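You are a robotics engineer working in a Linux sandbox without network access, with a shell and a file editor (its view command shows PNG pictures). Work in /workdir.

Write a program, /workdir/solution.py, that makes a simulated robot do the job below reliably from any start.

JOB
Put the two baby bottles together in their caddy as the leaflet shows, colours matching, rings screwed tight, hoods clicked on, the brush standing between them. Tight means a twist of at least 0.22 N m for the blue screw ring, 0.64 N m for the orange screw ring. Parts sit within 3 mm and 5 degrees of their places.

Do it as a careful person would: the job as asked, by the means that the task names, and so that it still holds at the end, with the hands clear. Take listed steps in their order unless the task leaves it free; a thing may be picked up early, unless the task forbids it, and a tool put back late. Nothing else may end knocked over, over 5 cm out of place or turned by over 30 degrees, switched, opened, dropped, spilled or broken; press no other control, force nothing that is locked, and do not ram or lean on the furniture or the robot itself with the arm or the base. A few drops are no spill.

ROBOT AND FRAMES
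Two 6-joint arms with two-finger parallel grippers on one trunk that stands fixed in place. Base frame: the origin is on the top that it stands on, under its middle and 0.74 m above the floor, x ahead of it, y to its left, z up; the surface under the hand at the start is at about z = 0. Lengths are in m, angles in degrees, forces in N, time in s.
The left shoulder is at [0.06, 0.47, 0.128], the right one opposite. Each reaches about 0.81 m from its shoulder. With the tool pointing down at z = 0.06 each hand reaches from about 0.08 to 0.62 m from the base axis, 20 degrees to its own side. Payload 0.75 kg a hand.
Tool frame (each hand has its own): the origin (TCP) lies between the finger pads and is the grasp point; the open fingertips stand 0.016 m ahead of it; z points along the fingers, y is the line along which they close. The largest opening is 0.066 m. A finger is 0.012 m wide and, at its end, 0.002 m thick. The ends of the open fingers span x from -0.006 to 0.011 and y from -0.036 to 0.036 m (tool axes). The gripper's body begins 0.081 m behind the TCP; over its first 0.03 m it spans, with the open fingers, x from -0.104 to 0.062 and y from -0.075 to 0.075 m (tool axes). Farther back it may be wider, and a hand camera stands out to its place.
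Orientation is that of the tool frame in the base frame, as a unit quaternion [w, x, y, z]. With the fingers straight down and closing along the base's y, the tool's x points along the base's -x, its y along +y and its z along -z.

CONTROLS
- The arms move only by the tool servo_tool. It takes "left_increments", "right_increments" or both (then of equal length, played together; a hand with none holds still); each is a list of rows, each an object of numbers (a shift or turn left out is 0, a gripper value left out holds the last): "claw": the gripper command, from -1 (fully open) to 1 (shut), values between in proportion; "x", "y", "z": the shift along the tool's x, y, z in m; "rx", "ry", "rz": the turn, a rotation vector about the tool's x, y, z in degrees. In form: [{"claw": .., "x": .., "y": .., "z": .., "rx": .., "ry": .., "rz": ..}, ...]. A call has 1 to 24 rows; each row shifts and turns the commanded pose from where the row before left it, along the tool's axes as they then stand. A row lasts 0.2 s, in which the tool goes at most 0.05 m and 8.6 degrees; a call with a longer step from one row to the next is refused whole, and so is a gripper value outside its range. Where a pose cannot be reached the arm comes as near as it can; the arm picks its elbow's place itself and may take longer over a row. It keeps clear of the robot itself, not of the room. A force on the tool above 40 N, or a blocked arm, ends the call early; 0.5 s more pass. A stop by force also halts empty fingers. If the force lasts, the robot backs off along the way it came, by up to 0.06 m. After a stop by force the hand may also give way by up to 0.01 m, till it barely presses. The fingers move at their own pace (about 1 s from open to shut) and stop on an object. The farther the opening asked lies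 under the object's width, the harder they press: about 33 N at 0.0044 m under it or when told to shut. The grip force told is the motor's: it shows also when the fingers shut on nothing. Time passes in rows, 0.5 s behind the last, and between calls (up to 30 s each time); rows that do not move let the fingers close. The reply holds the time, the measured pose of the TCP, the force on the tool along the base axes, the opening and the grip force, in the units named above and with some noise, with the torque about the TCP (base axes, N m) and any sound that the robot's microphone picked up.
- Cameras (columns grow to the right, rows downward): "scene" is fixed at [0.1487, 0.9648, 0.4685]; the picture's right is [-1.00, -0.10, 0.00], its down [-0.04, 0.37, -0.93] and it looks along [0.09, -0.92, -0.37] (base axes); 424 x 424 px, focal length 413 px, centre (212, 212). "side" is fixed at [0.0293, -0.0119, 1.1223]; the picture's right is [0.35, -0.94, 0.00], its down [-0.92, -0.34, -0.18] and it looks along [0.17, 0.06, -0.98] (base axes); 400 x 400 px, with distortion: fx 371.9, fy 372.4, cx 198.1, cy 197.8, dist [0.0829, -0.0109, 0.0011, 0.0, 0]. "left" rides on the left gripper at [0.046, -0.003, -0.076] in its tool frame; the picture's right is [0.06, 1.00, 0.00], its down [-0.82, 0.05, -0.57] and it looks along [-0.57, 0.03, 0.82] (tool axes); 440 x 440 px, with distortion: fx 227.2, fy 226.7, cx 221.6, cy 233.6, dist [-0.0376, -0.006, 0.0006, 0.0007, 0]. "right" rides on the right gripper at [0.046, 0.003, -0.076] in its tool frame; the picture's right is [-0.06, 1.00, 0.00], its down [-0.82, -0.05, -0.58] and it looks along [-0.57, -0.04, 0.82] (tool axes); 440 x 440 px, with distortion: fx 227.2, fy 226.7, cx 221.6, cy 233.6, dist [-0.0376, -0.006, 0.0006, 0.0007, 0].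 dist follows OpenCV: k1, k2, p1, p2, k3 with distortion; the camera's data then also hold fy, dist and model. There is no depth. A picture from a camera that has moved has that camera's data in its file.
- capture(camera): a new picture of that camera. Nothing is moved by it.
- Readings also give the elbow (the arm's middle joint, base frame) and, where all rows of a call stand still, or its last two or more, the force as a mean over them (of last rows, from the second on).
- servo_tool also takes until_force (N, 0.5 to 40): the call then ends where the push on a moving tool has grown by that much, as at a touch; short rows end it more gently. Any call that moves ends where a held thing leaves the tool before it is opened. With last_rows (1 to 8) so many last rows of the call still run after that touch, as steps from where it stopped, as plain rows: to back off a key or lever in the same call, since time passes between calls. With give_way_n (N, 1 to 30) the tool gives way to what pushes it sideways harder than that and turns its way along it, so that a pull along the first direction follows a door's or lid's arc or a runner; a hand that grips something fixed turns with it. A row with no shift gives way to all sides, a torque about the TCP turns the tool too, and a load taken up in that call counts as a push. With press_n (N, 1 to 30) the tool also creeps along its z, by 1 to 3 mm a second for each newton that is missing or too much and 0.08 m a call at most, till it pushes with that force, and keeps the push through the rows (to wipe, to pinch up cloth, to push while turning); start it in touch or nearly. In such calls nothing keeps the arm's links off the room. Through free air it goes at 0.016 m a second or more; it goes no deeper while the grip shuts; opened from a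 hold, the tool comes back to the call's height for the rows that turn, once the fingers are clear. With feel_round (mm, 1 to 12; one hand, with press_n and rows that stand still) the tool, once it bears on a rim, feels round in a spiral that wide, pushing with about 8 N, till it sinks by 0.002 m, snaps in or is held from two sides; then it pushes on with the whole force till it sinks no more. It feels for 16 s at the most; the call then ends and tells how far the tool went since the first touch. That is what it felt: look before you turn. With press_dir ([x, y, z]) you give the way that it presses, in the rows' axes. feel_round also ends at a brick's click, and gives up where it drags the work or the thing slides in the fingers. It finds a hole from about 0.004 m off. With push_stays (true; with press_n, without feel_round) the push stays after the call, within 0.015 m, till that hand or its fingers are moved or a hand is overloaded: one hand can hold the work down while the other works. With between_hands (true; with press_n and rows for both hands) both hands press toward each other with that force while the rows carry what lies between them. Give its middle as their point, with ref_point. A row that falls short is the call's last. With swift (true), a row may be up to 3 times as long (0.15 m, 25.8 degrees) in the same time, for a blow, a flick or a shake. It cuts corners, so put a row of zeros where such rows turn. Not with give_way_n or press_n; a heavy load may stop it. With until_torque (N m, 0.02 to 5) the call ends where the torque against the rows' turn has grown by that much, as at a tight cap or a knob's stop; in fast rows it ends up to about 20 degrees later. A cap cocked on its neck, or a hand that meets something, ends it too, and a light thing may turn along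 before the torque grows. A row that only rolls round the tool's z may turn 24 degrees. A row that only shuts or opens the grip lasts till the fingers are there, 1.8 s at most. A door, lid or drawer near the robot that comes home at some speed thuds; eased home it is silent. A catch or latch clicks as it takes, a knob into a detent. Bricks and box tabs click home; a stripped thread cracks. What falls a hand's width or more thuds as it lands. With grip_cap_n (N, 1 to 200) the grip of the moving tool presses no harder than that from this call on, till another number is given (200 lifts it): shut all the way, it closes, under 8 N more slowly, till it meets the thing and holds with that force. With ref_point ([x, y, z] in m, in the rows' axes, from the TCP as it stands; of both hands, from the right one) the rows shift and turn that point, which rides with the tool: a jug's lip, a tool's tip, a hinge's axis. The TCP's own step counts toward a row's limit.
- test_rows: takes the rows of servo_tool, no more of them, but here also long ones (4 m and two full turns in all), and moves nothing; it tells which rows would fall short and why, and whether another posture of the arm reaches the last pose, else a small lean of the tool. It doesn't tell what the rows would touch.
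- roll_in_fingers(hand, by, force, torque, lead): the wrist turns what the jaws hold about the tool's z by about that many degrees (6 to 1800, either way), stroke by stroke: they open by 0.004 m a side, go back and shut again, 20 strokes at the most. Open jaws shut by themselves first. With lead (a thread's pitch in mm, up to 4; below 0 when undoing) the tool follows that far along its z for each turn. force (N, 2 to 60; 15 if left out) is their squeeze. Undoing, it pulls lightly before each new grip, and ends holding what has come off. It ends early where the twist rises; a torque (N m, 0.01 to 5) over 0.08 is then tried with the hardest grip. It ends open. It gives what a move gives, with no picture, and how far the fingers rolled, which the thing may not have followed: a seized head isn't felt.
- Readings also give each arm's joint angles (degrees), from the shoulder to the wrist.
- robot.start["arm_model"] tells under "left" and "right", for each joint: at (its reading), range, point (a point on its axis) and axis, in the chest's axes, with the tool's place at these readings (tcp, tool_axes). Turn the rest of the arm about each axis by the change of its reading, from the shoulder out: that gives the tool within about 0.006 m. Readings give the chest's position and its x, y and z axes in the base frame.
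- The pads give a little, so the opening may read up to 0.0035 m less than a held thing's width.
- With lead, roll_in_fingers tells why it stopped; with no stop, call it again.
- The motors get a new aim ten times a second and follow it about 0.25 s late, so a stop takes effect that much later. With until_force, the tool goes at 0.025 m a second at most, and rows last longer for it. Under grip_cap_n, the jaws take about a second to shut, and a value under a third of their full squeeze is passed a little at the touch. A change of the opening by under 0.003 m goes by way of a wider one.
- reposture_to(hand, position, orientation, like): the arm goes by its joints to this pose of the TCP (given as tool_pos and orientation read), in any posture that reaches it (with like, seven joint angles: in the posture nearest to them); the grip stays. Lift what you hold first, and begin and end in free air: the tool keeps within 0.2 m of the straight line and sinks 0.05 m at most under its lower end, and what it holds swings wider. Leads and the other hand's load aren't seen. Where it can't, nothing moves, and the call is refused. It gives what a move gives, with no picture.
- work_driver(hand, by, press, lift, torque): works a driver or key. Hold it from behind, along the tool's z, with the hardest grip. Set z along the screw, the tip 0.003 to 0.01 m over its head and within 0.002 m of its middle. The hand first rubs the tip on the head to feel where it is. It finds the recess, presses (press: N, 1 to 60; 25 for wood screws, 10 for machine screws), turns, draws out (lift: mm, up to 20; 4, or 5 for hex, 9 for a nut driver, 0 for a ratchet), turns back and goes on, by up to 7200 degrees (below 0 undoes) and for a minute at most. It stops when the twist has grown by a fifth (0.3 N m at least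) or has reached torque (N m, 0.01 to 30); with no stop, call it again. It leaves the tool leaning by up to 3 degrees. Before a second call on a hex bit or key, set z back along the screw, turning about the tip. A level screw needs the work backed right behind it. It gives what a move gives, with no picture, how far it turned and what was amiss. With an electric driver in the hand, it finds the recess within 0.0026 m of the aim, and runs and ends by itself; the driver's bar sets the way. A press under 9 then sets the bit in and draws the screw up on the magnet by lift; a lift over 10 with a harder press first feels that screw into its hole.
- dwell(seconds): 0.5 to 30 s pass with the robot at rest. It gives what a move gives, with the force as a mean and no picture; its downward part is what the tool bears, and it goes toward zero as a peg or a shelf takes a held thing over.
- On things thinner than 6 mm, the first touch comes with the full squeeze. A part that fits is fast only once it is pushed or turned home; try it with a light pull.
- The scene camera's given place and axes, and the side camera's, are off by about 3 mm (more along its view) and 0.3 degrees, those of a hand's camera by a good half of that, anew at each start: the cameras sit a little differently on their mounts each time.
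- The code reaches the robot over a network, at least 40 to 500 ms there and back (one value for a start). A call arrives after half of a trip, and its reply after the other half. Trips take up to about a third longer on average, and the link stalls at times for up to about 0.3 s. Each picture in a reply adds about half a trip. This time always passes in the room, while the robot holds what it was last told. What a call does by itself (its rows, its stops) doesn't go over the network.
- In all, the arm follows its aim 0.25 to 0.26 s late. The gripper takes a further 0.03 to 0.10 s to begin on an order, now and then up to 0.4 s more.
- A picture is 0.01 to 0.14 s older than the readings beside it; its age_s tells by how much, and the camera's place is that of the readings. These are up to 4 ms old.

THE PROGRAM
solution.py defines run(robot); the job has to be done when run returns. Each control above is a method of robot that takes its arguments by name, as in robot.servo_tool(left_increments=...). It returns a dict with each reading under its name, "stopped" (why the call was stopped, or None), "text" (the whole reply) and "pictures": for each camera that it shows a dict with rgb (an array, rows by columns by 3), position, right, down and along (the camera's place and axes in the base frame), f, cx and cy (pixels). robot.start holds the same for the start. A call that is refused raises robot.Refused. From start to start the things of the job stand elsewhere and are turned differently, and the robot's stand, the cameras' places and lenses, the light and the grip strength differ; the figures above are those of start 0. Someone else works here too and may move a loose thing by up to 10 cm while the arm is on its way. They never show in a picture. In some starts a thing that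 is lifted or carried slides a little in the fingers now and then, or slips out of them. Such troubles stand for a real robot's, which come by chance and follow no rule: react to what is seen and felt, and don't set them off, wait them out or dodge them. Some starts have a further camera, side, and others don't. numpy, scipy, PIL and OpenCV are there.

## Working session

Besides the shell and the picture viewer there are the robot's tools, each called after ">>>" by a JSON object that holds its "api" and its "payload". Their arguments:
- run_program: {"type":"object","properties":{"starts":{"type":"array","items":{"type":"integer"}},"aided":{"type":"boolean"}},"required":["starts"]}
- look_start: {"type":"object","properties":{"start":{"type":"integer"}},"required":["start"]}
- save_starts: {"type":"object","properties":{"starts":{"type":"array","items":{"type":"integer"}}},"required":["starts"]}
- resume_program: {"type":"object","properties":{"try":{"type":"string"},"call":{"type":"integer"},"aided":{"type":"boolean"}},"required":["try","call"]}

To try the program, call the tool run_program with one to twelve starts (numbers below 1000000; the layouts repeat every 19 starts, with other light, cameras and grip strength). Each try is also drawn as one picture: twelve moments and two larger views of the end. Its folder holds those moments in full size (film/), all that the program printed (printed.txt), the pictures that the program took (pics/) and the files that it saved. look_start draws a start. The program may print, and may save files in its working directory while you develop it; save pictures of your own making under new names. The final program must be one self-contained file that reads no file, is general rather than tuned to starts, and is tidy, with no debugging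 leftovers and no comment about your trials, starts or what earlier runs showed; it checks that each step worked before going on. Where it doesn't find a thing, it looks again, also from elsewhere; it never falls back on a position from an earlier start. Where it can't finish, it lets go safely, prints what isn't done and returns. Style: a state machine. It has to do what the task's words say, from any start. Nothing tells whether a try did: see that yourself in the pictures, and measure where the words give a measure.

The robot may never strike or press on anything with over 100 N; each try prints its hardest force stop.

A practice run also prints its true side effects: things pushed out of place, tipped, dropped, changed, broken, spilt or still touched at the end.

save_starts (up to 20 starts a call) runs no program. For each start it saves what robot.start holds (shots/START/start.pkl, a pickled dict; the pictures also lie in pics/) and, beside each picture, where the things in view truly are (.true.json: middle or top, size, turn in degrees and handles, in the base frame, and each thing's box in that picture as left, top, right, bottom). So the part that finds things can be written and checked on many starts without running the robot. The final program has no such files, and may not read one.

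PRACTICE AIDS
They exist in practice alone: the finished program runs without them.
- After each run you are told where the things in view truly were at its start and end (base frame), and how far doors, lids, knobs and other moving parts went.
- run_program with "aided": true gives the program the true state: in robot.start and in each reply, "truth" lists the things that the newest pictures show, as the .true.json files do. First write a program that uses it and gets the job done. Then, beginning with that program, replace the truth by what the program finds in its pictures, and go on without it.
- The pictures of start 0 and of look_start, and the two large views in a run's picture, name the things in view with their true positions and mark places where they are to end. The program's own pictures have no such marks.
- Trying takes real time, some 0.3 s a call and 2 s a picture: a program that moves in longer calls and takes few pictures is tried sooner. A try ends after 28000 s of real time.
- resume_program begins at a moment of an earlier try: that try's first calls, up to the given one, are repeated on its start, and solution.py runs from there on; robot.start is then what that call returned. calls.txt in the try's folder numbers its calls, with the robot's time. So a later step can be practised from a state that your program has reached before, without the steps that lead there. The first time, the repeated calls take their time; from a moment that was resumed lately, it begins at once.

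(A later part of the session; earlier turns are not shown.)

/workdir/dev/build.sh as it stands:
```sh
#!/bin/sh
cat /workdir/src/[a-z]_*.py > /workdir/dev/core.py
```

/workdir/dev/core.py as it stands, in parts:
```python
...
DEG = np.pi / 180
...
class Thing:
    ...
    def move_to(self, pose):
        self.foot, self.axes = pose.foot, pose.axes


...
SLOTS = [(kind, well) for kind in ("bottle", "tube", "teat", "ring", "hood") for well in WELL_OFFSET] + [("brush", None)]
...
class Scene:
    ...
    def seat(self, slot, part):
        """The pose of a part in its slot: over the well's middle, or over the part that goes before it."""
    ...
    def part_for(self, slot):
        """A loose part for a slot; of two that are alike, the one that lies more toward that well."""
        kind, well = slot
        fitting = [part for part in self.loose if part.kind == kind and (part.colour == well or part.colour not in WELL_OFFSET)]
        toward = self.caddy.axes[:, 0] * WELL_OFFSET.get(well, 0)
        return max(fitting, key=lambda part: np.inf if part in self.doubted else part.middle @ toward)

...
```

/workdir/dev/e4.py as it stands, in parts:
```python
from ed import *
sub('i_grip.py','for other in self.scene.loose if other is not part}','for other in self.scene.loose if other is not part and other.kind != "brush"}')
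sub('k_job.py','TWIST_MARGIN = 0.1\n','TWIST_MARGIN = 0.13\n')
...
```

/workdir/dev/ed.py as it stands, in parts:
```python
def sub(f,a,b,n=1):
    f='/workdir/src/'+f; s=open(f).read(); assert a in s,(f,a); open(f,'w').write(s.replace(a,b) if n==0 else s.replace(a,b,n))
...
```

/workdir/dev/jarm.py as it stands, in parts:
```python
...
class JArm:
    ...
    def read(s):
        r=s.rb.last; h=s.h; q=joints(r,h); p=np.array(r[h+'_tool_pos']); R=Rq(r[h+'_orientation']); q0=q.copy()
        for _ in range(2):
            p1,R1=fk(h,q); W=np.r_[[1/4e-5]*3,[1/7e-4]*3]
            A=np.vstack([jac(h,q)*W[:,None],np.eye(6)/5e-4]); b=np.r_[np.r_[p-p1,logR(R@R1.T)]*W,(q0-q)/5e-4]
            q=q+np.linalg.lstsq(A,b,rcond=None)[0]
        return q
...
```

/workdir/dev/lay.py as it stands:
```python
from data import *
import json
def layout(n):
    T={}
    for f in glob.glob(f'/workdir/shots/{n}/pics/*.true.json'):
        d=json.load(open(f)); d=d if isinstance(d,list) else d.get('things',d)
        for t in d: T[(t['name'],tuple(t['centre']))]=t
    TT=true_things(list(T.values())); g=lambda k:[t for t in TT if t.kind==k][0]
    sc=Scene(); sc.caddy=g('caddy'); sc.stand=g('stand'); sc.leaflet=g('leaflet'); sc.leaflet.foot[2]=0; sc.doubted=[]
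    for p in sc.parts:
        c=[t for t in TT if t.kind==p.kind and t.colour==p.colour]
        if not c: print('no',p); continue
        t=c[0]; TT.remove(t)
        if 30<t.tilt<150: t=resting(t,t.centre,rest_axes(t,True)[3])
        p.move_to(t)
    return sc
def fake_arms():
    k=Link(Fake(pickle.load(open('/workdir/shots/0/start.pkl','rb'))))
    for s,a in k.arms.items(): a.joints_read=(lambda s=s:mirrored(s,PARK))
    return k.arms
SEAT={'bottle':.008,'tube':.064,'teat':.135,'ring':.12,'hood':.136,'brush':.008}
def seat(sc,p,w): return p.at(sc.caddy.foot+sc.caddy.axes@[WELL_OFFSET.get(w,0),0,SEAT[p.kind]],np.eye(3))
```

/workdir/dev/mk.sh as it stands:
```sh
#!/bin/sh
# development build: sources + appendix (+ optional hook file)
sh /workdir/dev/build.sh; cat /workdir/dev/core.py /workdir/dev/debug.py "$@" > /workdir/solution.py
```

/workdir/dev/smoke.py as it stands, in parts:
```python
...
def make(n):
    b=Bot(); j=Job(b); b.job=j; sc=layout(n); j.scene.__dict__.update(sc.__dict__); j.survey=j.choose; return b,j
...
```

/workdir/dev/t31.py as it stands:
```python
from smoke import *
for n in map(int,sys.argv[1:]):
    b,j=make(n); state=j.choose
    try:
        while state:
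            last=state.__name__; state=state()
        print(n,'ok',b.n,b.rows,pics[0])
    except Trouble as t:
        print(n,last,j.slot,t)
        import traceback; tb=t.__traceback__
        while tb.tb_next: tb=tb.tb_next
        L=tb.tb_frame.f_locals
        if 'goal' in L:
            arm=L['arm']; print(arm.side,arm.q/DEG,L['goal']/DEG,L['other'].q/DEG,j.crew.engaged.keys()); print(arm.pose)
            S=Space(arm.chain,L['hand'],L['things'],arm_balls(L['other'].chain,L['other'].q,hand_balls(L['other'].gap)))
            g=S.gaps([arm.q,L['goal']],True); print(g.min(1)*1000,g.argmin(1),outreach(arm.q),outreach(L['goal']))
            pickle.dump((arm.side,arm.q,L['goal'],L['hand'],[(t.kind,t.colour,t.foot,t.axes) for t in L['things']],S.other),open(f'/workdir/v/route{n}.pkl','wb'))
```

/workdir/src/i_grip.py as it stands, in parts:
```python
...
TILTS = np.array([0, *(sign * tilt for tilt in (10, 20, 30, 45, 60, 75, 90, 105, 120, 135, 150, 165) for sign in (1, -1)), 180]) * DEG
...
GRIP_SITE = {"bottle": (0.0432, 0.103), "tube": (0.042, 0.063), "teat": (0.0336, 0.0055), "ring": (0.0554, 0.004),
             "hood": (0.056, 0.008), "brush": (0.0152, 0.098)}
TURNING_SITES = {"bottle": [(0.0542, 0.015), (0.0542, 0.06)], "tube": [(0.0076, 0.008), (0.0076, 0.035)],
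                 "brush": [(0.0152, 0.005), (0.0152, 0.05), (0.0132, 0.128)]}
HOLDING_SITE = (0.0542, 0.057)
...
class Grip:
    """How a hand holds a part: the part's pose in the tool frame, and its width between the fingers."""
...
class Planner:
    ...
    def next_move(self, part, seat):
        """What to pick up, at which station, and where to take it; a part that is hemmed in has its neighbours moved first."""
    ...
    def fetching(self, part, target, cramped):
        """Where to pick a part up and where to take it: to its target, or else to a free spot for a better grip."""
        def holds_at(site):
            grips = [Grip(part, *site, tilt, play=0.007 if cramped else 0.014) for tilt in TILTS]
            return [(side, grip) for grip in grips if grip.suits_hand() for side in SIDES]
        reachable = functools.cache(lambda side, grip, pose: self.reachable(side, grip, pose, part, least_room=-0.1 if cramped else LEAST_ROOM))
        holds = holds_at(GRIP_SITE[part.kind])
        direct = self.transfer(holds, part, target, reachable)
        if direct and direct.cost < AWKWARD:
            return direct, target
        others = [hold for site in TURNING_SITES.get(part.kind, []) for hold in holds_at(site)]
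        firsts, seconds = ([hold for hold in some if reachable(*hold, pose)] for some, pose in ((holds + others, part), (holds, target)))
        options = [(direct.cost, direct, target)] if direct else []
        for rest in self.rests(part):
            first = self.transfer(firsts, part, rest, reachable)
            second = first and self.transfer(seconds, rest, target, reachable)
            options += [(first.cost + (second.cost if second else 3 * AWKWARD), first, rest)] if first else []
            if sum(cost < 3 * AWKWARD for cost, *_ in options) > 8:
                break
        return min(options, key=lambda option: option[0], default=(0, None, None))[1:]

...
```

```bash
cd /workdir; cat src/k_job.py
```

```text
# ------------------------------------------------------------------------------ the state machine

MOST_TROUBLES = 30
MOST_FETCHES = 12
MOST_SEARCHES = 5
# For each part: from how far above its seat it is guided, and how far above it may be let go at the first and the last try.
PLACING = {"bottle": (0.030, 0.007, 0.009), "tube": (0.013, 0.0035, 0.013), "teat": (0.011, 0.003, 0.005),
           "ring": (0.026, 0.006, 0.008), "hood": (0.016, 0.004, 0.006), "brush": (0.030, 0.007, 0.009)}
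PLACING_ASIDE = (0.012, 0.008, 0.010)
TWIST_NEEDED = {"blue": 0.22, "orange": 0.64}
TWIST_MARGIN = 0.13
TIGHT_RING_HEIGHT = 0.116
THREAD_SWEEP = 590 * DEG


def pressing(force, twist=0.0):
    """The load of a tool that presses down and twists clockwise."""
    return np.array([0, 0, -force, 0, 0, -twist], float)


class Job:
    """Each state is a method that does one thing, checks it and returns the next state."""

    def __init__(self, robot):
        self.crew = Crew(robot)
        self.arms, self.scene = self.crew.arms, self.crew.scene
        self.planner = Planner(self.arms, self.scene)
        self.fastened, self.fetches = set(), collections.Counter()
        self.troubles = self.rounds = self.searches = 0
        self.slot = self.part = self.origin = self.target = self.station = self.carried = None
        self.to_seat, self.patience = False, 0

    @property
    def arm(self):
        return self.arms[self.station.side]

    def run(self):
        state = self.survey
        while state and self.troubles < MOST_TROUBLES + 6:
            try:
                state = state()
            except Trouble as trouble:
                print(f"{state.__name__}: {trouble}")
                self.troubles += 1
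                if state not in (self.survey, self.search, self.choose, self.recover, self.finish):
                    self.planner.failed.append(self.station)
                state = self.recover
        left = [" ".join(filter(None, slot[::-1])) for slot in self.open_slots()]
        print("Not done: " + ", ".join(left) if left else "The job is done.")

    def open_slots(self):
        return [slot for slot in SLOTS if slot not in self.scene.seated or (slot[0] in ("ring", "hood") and slot not in self.fastened)]

    def close_views(self, part):
        return self.crew.views_from(self.arm, self.planner.viewpoints(part, self.station.side))

    # Finding the things.

    def survey(self):
        """Looks the table over with both arms, calibrates them on the caddy and finds everything."""
        self.rounds += 1
        views = [view for arm in self.arms.values() for view in self.crew.tour(arm, self.rounds - 1)]
        calibration = Calibration(views)
        if not calibration.solve():
            raise Trouble("the caddy was not seen well enough")
        for side, arm in self.arms.items():
            arm.calibrate(calibration.errors[side])
        self.scene.caddy = calibration.caddy
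        if not self.scene.take_stock(views):
            raise Trouble("not everything was found")
        return self.choose

    def search(self):
        """Looks for the parts in doubt, first with the arm that worked last."""
        self.rounds += 1
        views = []
        for side in (self.station.side, OTHER[self.station.side]) if self.station else SIDES:
            views += self.crew.tour(self.arms[side], self.rounds - 1)
            self.scene.track_caddy(views)
            if self.scene.take_stock(views):
                return self.choose
        raise Trouble("not found: " + (", ".join(map(str, self.scene.doubted)) or "the caddy, the stand or the leaflet"))

    def choose(self):
        """Takes up the first step of the leaflet that is not done."""
        self.searches = 0 if self.scene.known else self.searches + 1
        if self.troubles >= MOST_TROUBLES or self.searches > MOST_SEARCHES:
            return self.finish
        if not self.scene.known:
            return self.search if self.scene.caddy else self.survey
        if not self.open_slots():
            return self.finish
        self.slot = self.open_slots()[0]
        self.fetches[self.slot] += 1
        if self.fetches[self.slot] > MOST_FETCHES:
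            return self.finish
        if self.slot in self.scene.seated:
            self.part = self.scene.seated[self.slot]
            return self.run_down if self.part.kind == "ring" else self.click
        part = self.scene.part_for(self.slot)
        seat = self.scene.seat(self.slot, part)
        self.part, self.station, self.target = self.planner.next_move(part, seat)
        if not self.station:
            self.scene.doubt(self.part)
            raise Trouble(f"no arm can bring the {self.part} to its place")
        self.to_seat = self.target is seat
        return self.approach

    # Moving a part.

    def approach(self):
        """Brings the open hand over the part and makes sure that the part is still there."""
        part, expected = self.part, self.part.middle
        arm = self.crew.arrive(self.station)
        p, R = arm.pose
        if R[2, 2] > -0.8:
            arm.slide(p - 0.5 * HOVER * UP)
        if not self.scene.confirm(part, [self.crew.look(arm)]):
            if not self.scene.confirm(part, self.close_views(part)):
                self.scene.doubt(part)
                raise Trouble(f"the {part} is not where it was")
            self.crew.arrive(self.station)
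        return self.grasp if norm(part.middle - expected) < 0.006 else self.choose

    def grasp(self):
        arm, part, grip = self.arm, self.part, self.station.grip
        self.crew.close_in(self.station, part)
        expected = part.middle
        self.scene.confirm(part, [self.crew.look(arm)])
        if norm(part.middle - expected) > 0.005:
            raise Trouble(f"the {part} is not between the fingers")
        arm.settle(*grip.tool_near(part, arm.pose[1]), across=0.0015, along=0.0015, point=PAD, tries=2)
        arm.set_gap(0)
        if abs(arm.gap - grip.width + 0.001) > 0.004:
            self.scene.doubt(part)
            raise Trouble(f"the fingers did not close on the {part}")
        grip.take(part, *arm.pose)
        grip.centre()
        self.carried, self.origin, self.patience = part, part.at(part.foot), 2
        self.crew.link.sounds.clear()
        return self.carry

    def carry(self):
        """Lifts the part and takes it over its target, or over a free spot if this grip cannot get there."""
        arm, part, grip = self.arm, self.part, self.station.grip
        if self.crew.engaged.pop(arm.side, None):
            p, R = arm.pose
            arm.reach_for(p + HOVER * UP, R)
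        for target in [self.target, self.origin] + self.planner.rests(part):
            station = self.planner.nearest(self.planner.reachable(arm.side, grip, target, part, least_room=0.0))
            if station:
                self.station, self.target, self.to_seat = station, target, self.to_seat and target is self.target
                self.crew.go(arm, station.path[-1], part, grip)
                return self.put_down
        raise Trouble(f"there is no place to put the {part}")

    def tool_at_target(self):
        """Looks at the part in the hand and at the caddy; returns where the tool has to go."""
        arm, part, grip = self.arm, self.part, self.station.grip
        view = self.crew.look(arm)
        if arm.gap < EMPTY:
            raise Trouble(f"the {part} is no longer in the hand")
        pose, support = held_fit(grip.part_at(*view.tool), view, self.scene.solids(part))
        if support > GONE:
            grip.take(pose, *view.tool)
        part.move_to(grip.part_at(*view.tool))
        if self.to_seat:
            self.scene.track_caddy([view])
            expected, self.target = self.target, self.scene.seat(self.slot, part)
            if self.scene.caddy_lost:
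                self.target, self.to_seat = self.origin, False
            if norm(self.target.foot - expected.foot) > 0.01:
                raise Trouble("the caddy is not where it was")
        return grip.tool_near(self.target, arm.chain.pose(self.station.path[0])[1])

    def put_down(self):
        """Lines the part up just above its place and lowers it till it bears; tries anew if it catches."""
        arm, part, grip = self.arm, self.part, self.station.grip
        entry, *slacks = PLACING[part.kind] if self.to_seat else PLACING_ASIDE
        p, R = self.tool_at_target()
        self.crew.engaged[arm.side] = self.station
        arm.settle(p + HOVER * UP, R, across=0.005, along=0.01, point=grip.held.foot, tries=2)
        for slack in np.linspace(*slacks, 4):
            arm.slide(p + entry * UP, R)
            arm.settle(p + entry * UP, R, across=0.002, along=0.004, point=grip.held.foot, tries=2)
            p, R = self.tool_at_target()
            arm.settle(p + entry * UP, R, across=0.0006, along=0.004, point=grip.held.foot, tries=5)
            for height in (entry / 2, -0.004 * self.to_seat):
                arm.slide(np.r_[arm.pose[0][:2], p[2] + height], step=0.005, until_force=GUARD)
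                if arm.pose[0][2] > p[2] + height + 0.004:
                    break
            part.move_to(grip.part_at(*arm.pose))
            if arm.pose[0][2] < p[2] + slack:
                self.carried = None
                part.move_to(self.target)
                self.crew.back_off(arm)
                return self.check_seat if self.to_seat else self.check_rest
            arm.slide(p + (entry + 0.012) * UP, R)
        raise Trouble(f"the {part} does not go down to its place")

    def check_rest(self):
        if not self.scene.confirm(self.part, self.close_views(self.part)):
            self.scene.doubt(self.part)
            raise Trouble(f"the {self.part} did not stay where it was put")
        return self.choose

    def check_seat(self):
        """A part that does not sit right stays a loose one, to be fetched and placed again."""
        part = self.part
        part.move_to(self.scene.seat(self.slot, part))
        views = self.close_views(part)
        self.scene.track_caddy(views)
        sits = self.scene.in_seat(self.slot, part, views)
        if sits is None:
            self.scene.doubt(part)
        if not sits:
            raise Trouble(f"the {part} does not sit in its place")
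        return self.choose

    # Fastening.

    def ring_in_place(self):
        return self.part.at(np.r_[self.part.centre_at(NECK_HEIGHT)[:2], TIGHT_RING_HEIGHT], np.eye(3))

    def wind_back(self, arm, stroke):
        """Takes the open hand back around the ring to the start of its stroke."""
        arm.set_gap(FULL_GAP)
        path = [station.path[0] for station in stroke]
        reached = int(np.argmin([travel(arm.q, q) for q in path]))
        arm.follow(path[reached::-1])
        arm.settle(*arm.chain.pose(path[0]), across=0.001, along=0.0015, point=PAD)

    def run_down(self):
        """One hand turns the ring down, pressing so that the well keeps the bottle from turning along."""
        ring = self.ring_in_place()
        stroke = self.planner.running_down(ring)
        self.station = stroke[0]
        arm = self.crew.arrive(self.station)
        self.crew.close_in(self.station, ring)
        for count in range(int(np.ceil(THREAD_SWEEP / SPIN_STEP / (len(stroke) - 1)))):
            if count:
                self.wind_back(arm, stroke)
            self.grip_ring(arm)
            arm.follow([arm.q], load=pressing(15), rest=1)
            resisted = arm.follow([station.path[0] for station in stroke[1:]], load=pressing(15), until_torque=0.15)
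            arm.relax()
            if resisted:
                break
        self.crew.back_off(arm)
        return self.tighten

    def grip_ring(self, arm):
        arm.set_gap(0)
        if abs(arm.gap - GRIP_SITE["ring"][0] + 0.001) > 0.005:
            raise Trouble(f"the fingers did not close on the {self.part}")

    def tighten(self):
        """One hand holds the bottle and feels the twist while the other turns the ring."""
        ring, wanted = self.ring_in_place(), TWIST_NEEDED[self.slot[1]] + TWIST_MARGIN
        bottle = self.scene.seated["bottle", self.slot[1]].at(np.r_[ring.foot[:2], SEAT_HEIGHT["bottle"]], np.eye(3))
        hold, stroke = self.planner.tightening(bottle, ring)
        self.station = hold
        holder = self.crew.arrive(hold)
        self.crew.close_in(hold, bottle)
        holder.set_gap(0)
        if abs(holder.gap - HOLDING_SITE[0] + 0.001) > 0.005:
            raise Trouble(f"the fingers did not close on the {bottle}")
        self.station = stroke[0]
        turner, sweep = self.crew.arrive(stroke[0]), SPIN_STEP * (len(stroke) - 1)
        self.crew.close_in(stroke[0], ring)
        for count in range(int(THREAD_SWEEP / sweep)):
            if count:
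                self.wind_back(turner, stroke)
            self.grip_ring(turner)
            if self.twist_ring(holder, turner, ring, sweep, wanted):
                self.fastened.add(self.slot)
                break
        for arm in (turner, holder):
            self.crew.back_off(arm)
            self.crew.park(arm)
        if self.slot not in self.fastened:
            raise Trouble(f"the {ring} does not become tight")
        self.part.move_to(ring)
        return self.choose

    def twist_ring(self, holder, turner, ring, sweep, wanted):
        """Turns in small steps; returns whether the holding hand came to feel the wanted twist."""
        (p, R), held = turner.pose, holder.q
        angle, twist = 0.0, 0.0
        while angle < sweep and twist < wanted:
            angle += (1.3 if twist > 0.1 else 4) * DEG
            swing = about_z(-angle)
            q = turner.chain.posture(ring.foot + swing @ (p - ring.foot), swing @ R, turner.q[4] < 0)
            if not within_limits(q, -3 * DEG):
                break
            if twist > 0.1:
                holder.follow([held], load=pressing(0, -twist), rest=0)
            turner.follow([q], load=pressing(4, twist))
            twist = max(-holder.twist, 0.0)
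        for share in (0.5, 0.0):
            holder.follow([held], load=pressing(0, -share * twist), rest=0)
            turner.follow([turner.q], load=pressing(0, share * twist), rest=1)
        return twist >= wanted

    def click(self):
        """Presses the hood down with the shut fingers until it is heard to snap on."""
        hood, link = self.part, self.crew.link
        if not link.heard("snap"):
            self.station = self.planner.nearest(self.planner.upright_stations(hood, (0.0, hood.shape.height + 0.003)))
            arm = self.crew.arrive(self.station)
            self.crew.close_in(self.station, hood)
            p, R = arm.pose
            touching = arm.chain.straight(arm.q, p - 0.004 * UP, R)
            for force in (4, 10, 18, 26):
                if touching and not link.heard("snap"):
                    arm.follow(touching, step=0.006, load=pressing(force))
            self.crew.back_off(arm)
        if not link.heard("snap"):
            del self.scene.seated[self.slot]
            raise Trouble(f"the {hood} did not click")
        self.fastened.add(self.slot)
        return self.choose

    # Ending.

    def finish(self):
        for arm in self.arms.values():
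            self.crew.park(arm)

    def recover(self):
        """Goes on with a part that is still in the hand, or puts it back; otherwise frees the hands and starts the step anew."""
        if self.carried and self.arm.gap > EMPTY:
            self.patience -= 1
            if self.patience < 0 or self.troubles >= MOST_TROUBLES:
                self.target, self.to_seat = self.origin, False
            return self.carry if self.patience > -3 else self.let_go
        lost, self.carried = self.carried, None
        over_seat = lost and self.to_seat and norm((self.station.grip.part_at(*self.arm.pose).middle - self.target.middle)[:2]) < 0.02
        for side in reversed(list(self.crew.engaged)):
            self.crew.back_off(self.arms[side])
        if over_seat:
            return self.check_seat
        if lost:
            self.scene.doubt(lost)
            lost.foot = None
        return self.choose

    def let_go(self):
        """Lowers a part that cannot be placed till it bears on something, and releases it there."""
        arm, part = self.arm, self.carried
        self.carried, self.crew.engaged[arm.side] = None, self.station
        self.scene.doubt(part)
        pose = self.station.grip.part_at(*arm.pose)
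        arm.grope(arm.pose[0] - UP * (pose.foot[2] - pose.shape.lowest(pose.axis)))
        part.move_to(self.station.grip.part_at(*arm.pose))
        self.crew.back_off(arm)
        return self.choose


def run(robot):
    Job(robot).run()
```

```bash
cd /workdir; cat src/a_head.py src/j_crew.py; grep -n "brush" src/c_shapes.py src/h_scene.py src/g_find.py | cut -c1-220
```

```text
"""Assembles two baby bottles in their caddy: bottles, vent tubes, teats, rings, hoods, brush.

The hand cameras find the caddy, which also calibrates both arms, and then the parts. A state
machine fetches one part after the other, checks the grip, places the part and checks its seat.
Lengths are in metres and angles in radians unless a name says otherwise.
"""
import collections
import functools
import itertools

import cv2
import numpy as np
from scipy.optimize import least_squares
from scipy.spatial.transform import Rotation

DEG = np.pi / 180
UP = np.array([0.0, 0.0, 1.0])
SIDES = ("left", "right")
OTHER = {"left": "right", "right": "left"}


class Trouble(Exception):
    """A step did not work; the state machine decides what follows."""


def norm(v):
    return np.sqrt(np.square(v).sum(-1))


def cross(a, b):
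    a, b = np.asarray(a), np.asarray(b)
    return a[..., [1, 2, 0]] * b[..., [2, 0, 1]] - a[..., [2, 0, 1]] * b[..., [1, 2, 0]]


def unit(v):
    return v / np.maximum(norm(v), 1e-12)[..., None]


def turn(vector):
    return cv2.Rodrigues(np.asarray(vector, float))[0]


def turn_of(matrix):
    return Rotation.from_matrix(matrix).as_rotvec()


def about_y(a):
    c, s = np.cos(a), np.sin(a)
    return np.array([[c, 0, s], [0, 1, 0], [-s, 0, c]])


def about_z(a):
    c, s = np.cos(a), np.sin(a)
    return np.array([[c, -s, 0], [s, c, 0], [0, 0, 1]])


def flat(angle):
    return np.array([np.cos(angle), np.sin(angle), 0.0])


def wrap(angle):
    return (angle + np.pi) % (2 * np.pi) - np.pi


def angle_between(a, b):
    return float(np.arccos(np.clip(a @ b, -1, 1)))


def aligning(a, b):
    """The smallest turn that takes direction a to direction b."""
    axis = cross(a, b)
    if norm(axis) < 1e-9:
        return np.eye(3) if a @ b > 0 else turn(np.pi * unit(cross(a, [0.6, 0.8, 0.1])))
    return turn(unit(axis) * angle_between(a, b))


def facing(heading, pitch=0.0):
    """Tool axes: fingers down, then leaned by pitch toward the heading; they close across it."""
    return about_z(heading) @ about_y(-pitch) @ np.diag([-1.0, 1.0, -1.0])




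# ------------------------------------------------------------------------------- moves and looks

EMPTY = 0.003
SURVEY = np.array([[3, -35, 132, -48, 71, 62], [-5, -14, 110, -40, 107, 127], [-10, 0, 86, -2, 103, 80],
                   [-63, 32, 29, 11, 114, 92], [-92, -52, 121, 24, 116, 19], [-95, 4, 84, 25, 94, 7],
                   [-80, 20, 50, -1, 102, -130], [-67, -40, 108, -6, 92, -89]]) * DEG
SURVEY_CHANGES = np.array([[0, 0, 0, 0, 0, 0], [8, -3, 0, 0, -8, 25], [-6, -3, 0, 8, 3, -25]]) * DEG
# Until the things are found, the arms keep out of all the room that they might take up.
SHAPES["unseen"] = Block(560, [(-600, 0), (600, 0), (600, 165), (-600, 165)])
UNSEEN = [Thing("unseen", foot=TABLE_MIDDLE),
          *(Thing("leaflet", foot=np.array([0.47, y, 0.0]), axes=about_z(-90 * DEG)) for y in (-0.2, 0.2))]


class Crew:
    """The two arms at work in the scene: travelling, looking, closing in on a part and backing off."""

    def __init__(self, robot):
        self.link = Link(robot)
        self.arms, self.scene = self.link.arms, Scene()
        self.grey = {side: np.zeros(2) for side in SIDES}
        self.engaged = {}

    def look(self, arm):
        picture = self.link.call("capture", camera=arm.side)["pictures"][arm.side]
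        view = View(picture, arm.side, arm.joints_read(), arm.gap, arm.errors)
        view.grey = self.grey[arm.side]
        return view

    def go(self, arm, goal, carried=None, grip=None, unseen=()):
        """Takes an arm, and what it carries, along a free way to a posture."""
        other, hand = self.arms[OTHER[arm.side]], hand_balls(arm.gap)
        if other.side not in self.engaged and not self.is_parked(other) and not np.array_equal(goal, mirrored(arm.side, PARK)):
            self.park(other, unseen)
        if carried:
            hand = np.vstack([hand, placed(carried.shape.balls, grip.held.foot, grip.held.axes)])
        things = self.scene.things(carried) + list(unseen)
        way = Space(arm.chain, hand, things, arm_balls(other.chain, other.q, hand_balls(other.gap))).route(arm.q, goal)
        if way is None:
            raise Trouble(f"the {arm.side} arm finds no free way")
        arm.travel(way)

    def is_parked(self, arm):
        return np.abs(arm.q - mirrored(arm.side, PARK)).max() < 5 * DEG

    def park(self, arm, unseen=()):
        if not self.is_parked(arm):
            self.go(arm, mirrored(arm.side, PARK), unseen=unseen)

    def tour(self, arm, round_number):
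        """Pictures of the whole table from above; each round looks from slightly different places."""
        arm.set_gap(FULL_GAP)
        views = []
        for q in SURVEY + SURVEY_CHANGES[round_number % len(SURVEY_CHANGES)]:
            self.go(arm, mirrored(arm.side, q), unseen=UNSEEN if self.scene.leaflet is None else ())
            views.append(self.look(arm))
        self.grey[arm.side][:] = np.median(np.vstack([view.table_chroma() for view in views]), 0)
        return views

    def views_from(self, arm, postures):
        arm.set_gap(FULL_GAP)
        views = []
        for q in postures:
            self.go(arm, q)
            views.append(self.look(arm))
        return views

    def arrive(self, station):
        """Brings an arm to the outer end of a station's way."""
        arm = self.arms[station.side]
        arm.set_gap(station.grip.opening)
        self.go(arm, station.path[-1])
        return arm

    def close_in(self, station, pose):
        """Moves the open hand along the station's way until its fingers are around the part."""
        arm = self.arms[station.side]
        self.engaged[arm.side] = station
        p, R = station.grip.tool_near(pose, arm.chain.pose(station.path[0])[1])
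        near = station.way(p, R)[1]
        arm.settle(np.r_[near[:2], arm.pose[0][2]], R, across=0.004, along=0.02, point=PAD, tries=2)
        arm.slide(near, R)
        arm.settle(near, R, across=0.0018, along=0.005, point=PAD)
        if arm.grope(p, R):
            raise Trouble(f"the {arm.side} hand touched something beside the {pose}")
        arm.settle(p, R, across=0.0012, along=0.0013, point=PAD)

    def back_off(self, arm):
        """Lets go and leaves along the way that the hand came."""
        station = self.engaged.pop(arm.side, None)
        if station:
            arm.relax()
            if arm.gap > EMPTY:
                arm.set_gap(max(station.grip.opening, arm.gap_asked or 0))
            p, R = arm.pose
            for point in station.way(p, R)[1:] if station.way is from_behind else [p + HOVER * UP]:
                arm.reach_for(point, R)
src/c_shapes.py:115:    "brush": Lathe([(7.6, 0), (7.6, 109), (2, 115), (9, 116), (9, 152)], [(0, 2), (3, 4)], lying=(0, 3), coloured=115),
src/h_scene.py:4:                "ring": ("blue", "orange"), "hood": ("blue", "orange"), "brush": ("purple",)}
src/h_scene.py:9:SLOTS = [(kind, well) for kind in ("bottle", "tube", "teat", "ring", "hood") for well in WELL_OFFSET] + [("brush", None)]
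src/h_scene.py:10:SEAT_HEIGHT = {"bottle": 0.008, "tube": 0.064, "teat": 0.135, "ring": 0.120, "hood": 0.136, "brush": 0.008}
src/h_scene.py:101:        if part.kind == "brush" and part.axis[2] > 0.9:
src/h_scene.py:146:            for brush in self.loose:
src/h_scene.py:147:                if brush.colour == colour == "purple" and brush not in self.doubted and brush.axis[2] < 0.9:
src/h_scene.py:148:                    brush.move_to(bristles_up(brush, views))
src/h_scene.py:169:        hollow += [self.stand] * (pose.kind == "brush")
src/g_find.py:124:    return [-UP] * (part.kind != "brush") + [np.cos(rise) * flat(a) + np.sin(rise) * UP for a in np.arange(0, 360, 20) * DEG]
src/g_find.py:132:    if part.kind == "brush" and not fallen:
src/g_find.py:166:def bristles_up(brush, views):
src/g_find.py:167:    """The handle of a fallen brush fits either way round; the bristles are where the pictures are rough."""
src/g_find.py:172:    return max(brush, brush.at(brush.foot + 0.112 * brush.axis, brush.axes * [1, -1, -1]), key=roughness)
```

```bash
cd /workdir/dev; export OMP_NUM_THREADS=1 OPENBLAS_NUM_THREADS=1; cat > e1.py <<'EOF'
from ed import *
sub('i_grip.py','''"hood": (0.056, 0.008), "brush": (0.0152, 0.098)}
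TURNING_SITES = {"bottle": [(0.0542, 0.015), (0.0542, 0.06)], "tube": [(0.0076, 0.008), (0.0076, 0.035)],
                 "brush": [(0.0152, 0.005), (0.0152, 0.05), (0.0132, 0.128)]}''','''"hood": (0.056, 0.008), "brush": (0.0152, 0.101)}
SPARE_SITES = {"brush": [(0.0132, 0.128)]}
TURNING_SITES = {"bottle": [(0.0542, 0.015), (0.0542, 0.06)], "tube": [(0.0076, 0.008), (0.0076, 0.035)],
                 "brush": [(0.0152, 0.005), (0.0152, 0.05)]}''')
sub('i_grip.py','''        def holds_at(site):
            grips = [Grip(part, *site, tilt, play=0.007 if cramped else 0.014) for tilt in TILTS]''','''        def holds_at(sites):
            grips = [Grip(part, *site, tilt, play=0.007 if cramped else 0.014) for site in sites for tilt in TILTS]''')
sub('i_grip.py','''holds_at(GRIP_SITE[part.kind])''','''holds_at([GRIP_SITE[part.kind], *SPARE_SITES.get(part.kind, [])])''')
sub('i_grip.py','''[hold for site in TURNING_SITES.get(part.kind, []) for hold in holds_at(site)]''','''holds_at(TURNING_SITES.get(part.kind, []))''')
EOF
cat ed.py; python3 e1.py; sh build.sh; cat > t66.py <<'EOF'
from smoke import *
for n in map(int,sys.argv[1:]):
    b,j=make(n); sc=j.scene; pl=j.planner
    for slot in SLOTS[:-1]:
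        p=sc.part_for(slot); p.move_to(sc.seat(slot,p)); sc.seated[slot]=p
    part=sc.part_for(SLOTS[-1]); seat=sc.seat(SLOTS[-1],part)
    _,st,tg=pl.next_move(part,seat)
    print(n,st.side,st.grip.width,round(st.grip.tilt/DEG),round(st.cost,2),tg is seat)
EOF
python3 t66.py $(seq 0 18)
```

```text
def sub(f,a,b,n=1):
    f='/workdir/src/'+f; s=open(f).read(); assert a in s,(f,a); open(f,'w').write(s.replace(a,b) if n==0 else s.replace(a,b,n))
def between(f,a,b,new):
    f='/workdir/src/'+f; s=open(f).read(); i=s.index(a); j=s.index(b,i+1) if b else len(s); open(f,'w').write(s[:i]+new+s[j:])
0 left 0.0132 20 1.13 True
1 right 0.0132 0 0.51 True
2 right 0.0132 0 0.39 True
3 right 0.0132 20 1.15 True
4 left 0.0132 10 0.65 True
5 right 0.0132 0 0.36 True
6 left 0.0132 10 0.68 True
7 left 0.0132 10 0.67 True
8 right 0.0132 10 0.64 True
9 right 0.0132 20 1.15 True
10 right 0.0132 10 0.92 True
11 right 0.0132 10 0.92 True
12 right 0.0132 20 1.31 True
13 left 0.0132 0 0.37 True
14 left 0.0132 20 1.14 True
15 right 0.0132 20 1.17 True
16 right 0.0132 20 1.24 True
17 right 0.0132 10 1.0 True
18 right 0.0132 0 0.35 True
```

```bash
cd /workdir/dev; cat brushhook.py; cat debug.py; cat t65.py
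```

```text
_CAP = 2500; _TROUBLES = 4
def _hook(job):
    plan = [((0.0132, 0.128), 20), ((0.0152, 0.101), -10), ((0.0132, 0.128), 20), ((0.0152, 0.101), 0), ((0.0132, 0.128), 10), ((0.0152, 0.101), -10)]
    state = dict(i=0, home=None); slot = SLOTS[-1]; sc = job.scene
    def choose():
        if not sc.known: return job.search
        job.slot = slot; part = [p for p in sc.parts if p.kind == 'brush'][0]
        if state['home'] is None: state['home'] = part.at(part.foot, np.eye(3))
        if state['i'] >= len(plan): return job.finish
        back = slot in sc.seated
        site, tilt = plan[state['i']]
        if back: del sc.seated[slot]; state['i'] += 1
        target = state['home'] if back else sc.seat(slot, part)
        g = Grip(part, *site, tilt * DEG)
        st = job.planner.transfer([(s, g) for s in SIDES], part, target, lambda s, g, p: job.planner.reachable(s, g, p, part))
        _say('PLAN', site, tilt, 'back' if back else 'SEAT', st and st.cost)
        if not st: state['i'] += 1; return choose
        job.part, job.station, job.target, job.to_seat = part, st, target, not back
        return job.approach
    job.choose = choose


# ===== development appendix =====
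import pickle, sys, time, traceback, copy
class _Log:
    def __init__(s, robot):
        s._r = robot; s.start = robot.start; s.Refused = robot.Refused; s.log = []; s.n = 0; s.pics = 0; s.truth = {}; s.last_truth = []; s.spent = [0, 0]; s.known = []
    def __getattr__(s, n):
        f = getattr(s._r, n)
        def g(**k):
            t0 = time.time(); r = f(**k); s.n += 1; s.spent[n == 'capture'] += time.time() - t0
            slim = {a: b for a, b in r.items() if a != 'pictures'}
            if n == 'capture':
                s.pics += 1
                pic = dict(r['pictures'][k['camera']]); pic['rgb'] = cv2.imencode('.png', pic['rgb'])[1]; slim['pic'] = pic
                s.last_truth = r.get('truth', [])
            s.log.append((n, k, slim))
            if r.get('stopped'): _say('   STOP', s.n, r['stopped'][:110])
            for l in r['text'].splitlines():
                if l.startswith('heard') or 'out of reach' in l: _say('   ', s.n, l[:150])
            return r
        return g
_CAP = 3000; _TROUBLES = 7; _out = None; _notes = []; _J = None
def _say(*a): print(*a, file=_out, flush=True)
def _mm(v): return np.round(np.asarray(v) * 1000, 1).tolist()
_NAME = {'bottle': 'feeding', 'tube': 'tube', 'teat': 'bottle teat', 'ring': 'ring', 'hood': 'hood', 'brush': 'brush', 'caddy': 'caddy'}
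def _true(part):
    c = [t for t in _J.crew.link.robot.last_truth if _NAME[part.kind] in t['name'] and 'stand' not in t['name'] and (part.colour not in WELL_OFFSET or part.colour in t['name'])]
    return min(c, key=lambda t: norm(np.array(t['centre']) - part.middle)) if c else None
def _cmp(part):
    t = _true(part); tilt = angle_between(part.axis, UP) / DEG
    if t is None: return 'tilt %.1f' % tilt
    g = _J.gauge; c = g[1] @ (np.array(t['centre']) - g[0]) + g[2]
    return 'err %s tilt %.1f/%s' % (_mm(part.middle - c), tilt, t['tilt'])
def _note(kind, views, **k):
    _notes.append(dict(kind=kind, views=[v.ref for v in views], truth=_J.crew.link.robot.last_truth, gauge=_J.gauge, things=copy.deepcopy([(t.kind, t.colour, t.foot, t.axes) for t in _J.scene.things()]), **k))
def _pose(t): return (t.kind, t.colour, t.foot.copy(), t.axes.copy())
def _patch():
    look = Crew.look
    def look2(s, arm):
        v = look(s, arm); v.ref = (len(s.link.robot.log) - 1, arm.side, v.joints, arm.gap, arm.errors.copy(), v.grey); return v
    Crew.look = look2
    hf = held_fit
    def hf2(part, view, solids):
        pose, sup = hf(part, view, solids); R = view.tool[1]
        _say('    held pic', _J.crew.link.robot.pics, 'sup %.2f' % sup, 'shift', _mm(R.T @ (pose.middle - part.middle)), 'swing %.1f' % (turn_of(pose.axes @ part.axes.T) @ R[:, 1] / DEG), 'gap', view.ref[3], _cmp(pose))
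        _note('held', [view], part=_pose(part), fit=_pose(pose)); return pose, sup
    globals()['held_fit'] = hf2
    bf = best_fit
    def bf2(guesses, views, solids, reach=0.024):
        pose, sup = bf(guesses, views, solids, reach); who = sys._getframe(1).f_code.co_name
        if reach < 0.02 and len(guesses) == 1:
            part = guesses[0][0]
            _say('    %s pic' % who, _J.crew.link.robot.pics, 'sup %.2f' % sup, *(('shift', _mm(pose.middle - part.middle), _cmp(pose)) if pose else ()))
            _note(who, views, part=_pose(part), fit=pose and _pose(pose))
        return pose, sup
    globals()['best_fit'] = bf2
    tc = tracked_caddy
    def tc2(caddy, views, solids):
        c, f, n = tc(caddy, views, solids)
        _say('    caddy %d/%d' % (f, n), _mm(c.foot - caddy.foot)[:2], '%.2f' % (turn_of(c.axes @ caddy.axes.T)[2] / DEG)); return c, f, n
    globals()['tracked_caddy'] = tc2
    def state(name):
        f = getattr(Job, name)
        def g(s):
            rb = s.crew.link.robot; _say('%s  [call %d pic %d t=%.0f real %.0f]' % (name, rb.n, rb.pics, s.crew.link.state['time'], time.time() - s.t0), s.slot if name not in ('choose',) else '')
            if time.time() - s.t0 > _CAP or s.troubles > _TROUBLES: raise RuntimeError('development cap')
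            try: r = f(s)
            except Trouble as t: _say('  TROUBLE', t); raise
            finally:
                if name == 'survey' and s.scene.caddy is not None:
                    T = [t for n, k, r_ in rb.log for t in r_.get('truth', []) if 'caddy' in t['name']]
                    if T: s.gauge = (np.array(T[-1]['centre']) * [1, 1, 0], np.eye(3), s.scene.caddy.foot.copy()); _say('  gauge', _mm(s.gauge[2] - s.gauge[0]))
            if name == 'choose' and r == s.approach: _say('  plan', s.part, s.station.side, 'tilt %.0f cost %.1f' % (s.station.grip.tilt / DEG, s.station.cost), 'seat' if s.to_seat else 'RELAY', _mm(s.part.middle))
            if name == 'check_seat': _say('    seated off', _mm(s.part.foot - s.scene.seat(s.slot, s.part).foot), _cmp(s.part))
            if name == 'grasp': _say('    gap', s.arm.gap, 'foot in tool', _mm(s.station.grip.held.foot))
            return r
        g.__name__ = name; setattr(Job, name, g)
    for n in _STATES: state(n)
    sl = Arm.slide
    def sl2(s, p, R=None, step=0.02, **o):
        p0 = s.pose[0]; r = sl(s, p, R, step, **o)
        if step == 0.005: _say('    lowered', _mm(s.pose[0] - p0), 'lag', _mm(s.pose[0][2] - p[2]), 'left', _mm((_J.station.grip.part_at(*s.pose).foot - _J.target.foot)[2]), 'foot off', _mm(_J.station.grip.part_at(*s.pose).foot - _J.target.foot), 'F', np.round(s.force, 1))
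        return r
    Arm.slide = sl2
    tw = Arm.twist
    def tw2(s):
        o = s.link.arms[OTHER[s.side]]; _say('      twist', s.side, tw.fget(s), tw.fget(o), 'F', np.round(s.force, 1), np.round(o.force, 1), 'q5 %.0f' % (s.q[5] / DEG), 'tool', _mm(s.pose[0]), _mm(o.pose[0])); return tw.fget(s)
    Arm.twist = property(tw2)
_STATES = [n for n in 'begin survey search choose approach grasp carry put_down check_rest check_seat centre run_down tighten click inspect finish recover let_go'.split() if hasattr(Job, n)]
def run(robot):
    global _out, _J
    _out = open('out.txt', 'w'); rb = _Log(robot); _patch(); _J = Job(rb); _J.t0 = time.time(); _J.gauge = (np.zeros(3), np.eye(3), np.zeros(3))
    if '_hook' in globals(): _hook(_J)
    try: _J.run()
    except Exception: traceback.print_exc(file=_out); print(repr(sys.exc_info()[1]))
    finally:
        _say('END calls', rb.n, 'pics', rb.pics, 'real %.0f' % (time.time() - _J.t0), 'cpu %.0f' % time.process_time(), 'moves/pics', np.round(rb.spent)); pickle.dump((rb.log, _notes), open('notes.pkl', 'wb'))
import glob,re,collections,sys
S=collections.defaultdict(list)
for f in sorted(glob.glob('/workdir/runs/%s_start*/out.txt'%sys.argv[1])):
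    for blk in open(f).read().split('PLAN ')[1:]:
        m=re.match(r'\((\S+), (\S+)\) (\S+) (\w+) (\S+)',blk)
        if m[5]=='None': continue
        S[m[2],m[3],m[4]].append((f.split('/')[3][9:],[round(float(x)) for x in re.findall(r'left (\S+) foot',blk)],re.findall(r'held pic \d+ sup (\S+)',blk)[1:],re.findall(r'held .*swing (\S+)',blk)[2:]))
for k in sorted(S):
    print(k,len(S[k]),'first',sum(len(r[1])==2 and r[1][1]<8 for r in S[k]),'sup',sorted(float(r[2][0]) for r in S[k])[::2])
    for r in S[k]:
        if len(r[1])!=2: print('    ',r)
```

```bash
cd /workdir/dev; export OMP_NUM_THREADS=1 OPENBLAS_NUM_THREADS=1; (python3 t31.py 12 0 16 1 2 > /tmp/s1.txt 2>&1 &  python3 t31.py 5 13 18 6 7 > /tmp/s2.txt 2>&1; wait); cat /tmp/s1.txt /tmp/s2.txt | cut -c1-200 | head -40
```

```text
Still running in the background as job /tmp/bash_jobs.1000/9f2b95d9bf18 (pid 9636).
```

```bash
cat /tmp/s1.txt /tmp/s2.txt | cut -c1-200 | head -40; cd /workdir/dev; sh mk.sh; python3 -c "import ast;ast.parse(open('/workdir/solution.py').read())"; cat /tmp/bash_jobs.1000/9f2b95d9bf18/stderr | head; top -bn1 | head -12
```

```text
12 ok 470 2391 66
0 ok 457 2304 132
16 put_down ('ring', 'blue') the blue ring does not go down to its place
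1 ok 459 2274 239
2 ok 465 2314 304
5 ok 467 2417 66
13 ok 451 2310 132
18 ok 441 2272 198
6 ok 640 2931 296
7 ok 452 2297 362
top - 05:22:27 up 11:15,  0 users,  load average: 0.92, 1.04, 0.85
Tasks: 72 total, 1 running, 71 sleep, 0 d-sleep, 0 stopped, 0 zombie
%Cpu(s):  0.0 us,  2.4 sy,  0.0 ni, 97.6 id,  0.0 wa,  0.0 hi,  0.0 si,  0.0 st 
MiB Mem :   3987.3 total,   3539.4 free,    375.2 used,    308.6 buff/cache     
MiB Swap:      0.0 total,      0.0 free,      0.0 used.   3612.1 avail Mem 

  PID USER      PR  NI    VIRT    RES    SHR S  %CPU  %MEM     TIME+ COMMAND
    1 root      10 -10   69944  14048   9564 S   0.0   0.3   3:26.51 process_a+
    2 root      20   0       0      0      0 S   0.0   0.0   0:00.01 kthreadd
    3 root      20   0       0      0      0 S   0.0   0.0   0:00.00 pool_work+
    4 root       0 -20       0      0      0 I   0.0   0.0   0:00.00 kworker/R+
    5 root       0 -20       0      0      0 I   0.0   0.0   0:00.00 kworker/R+
```

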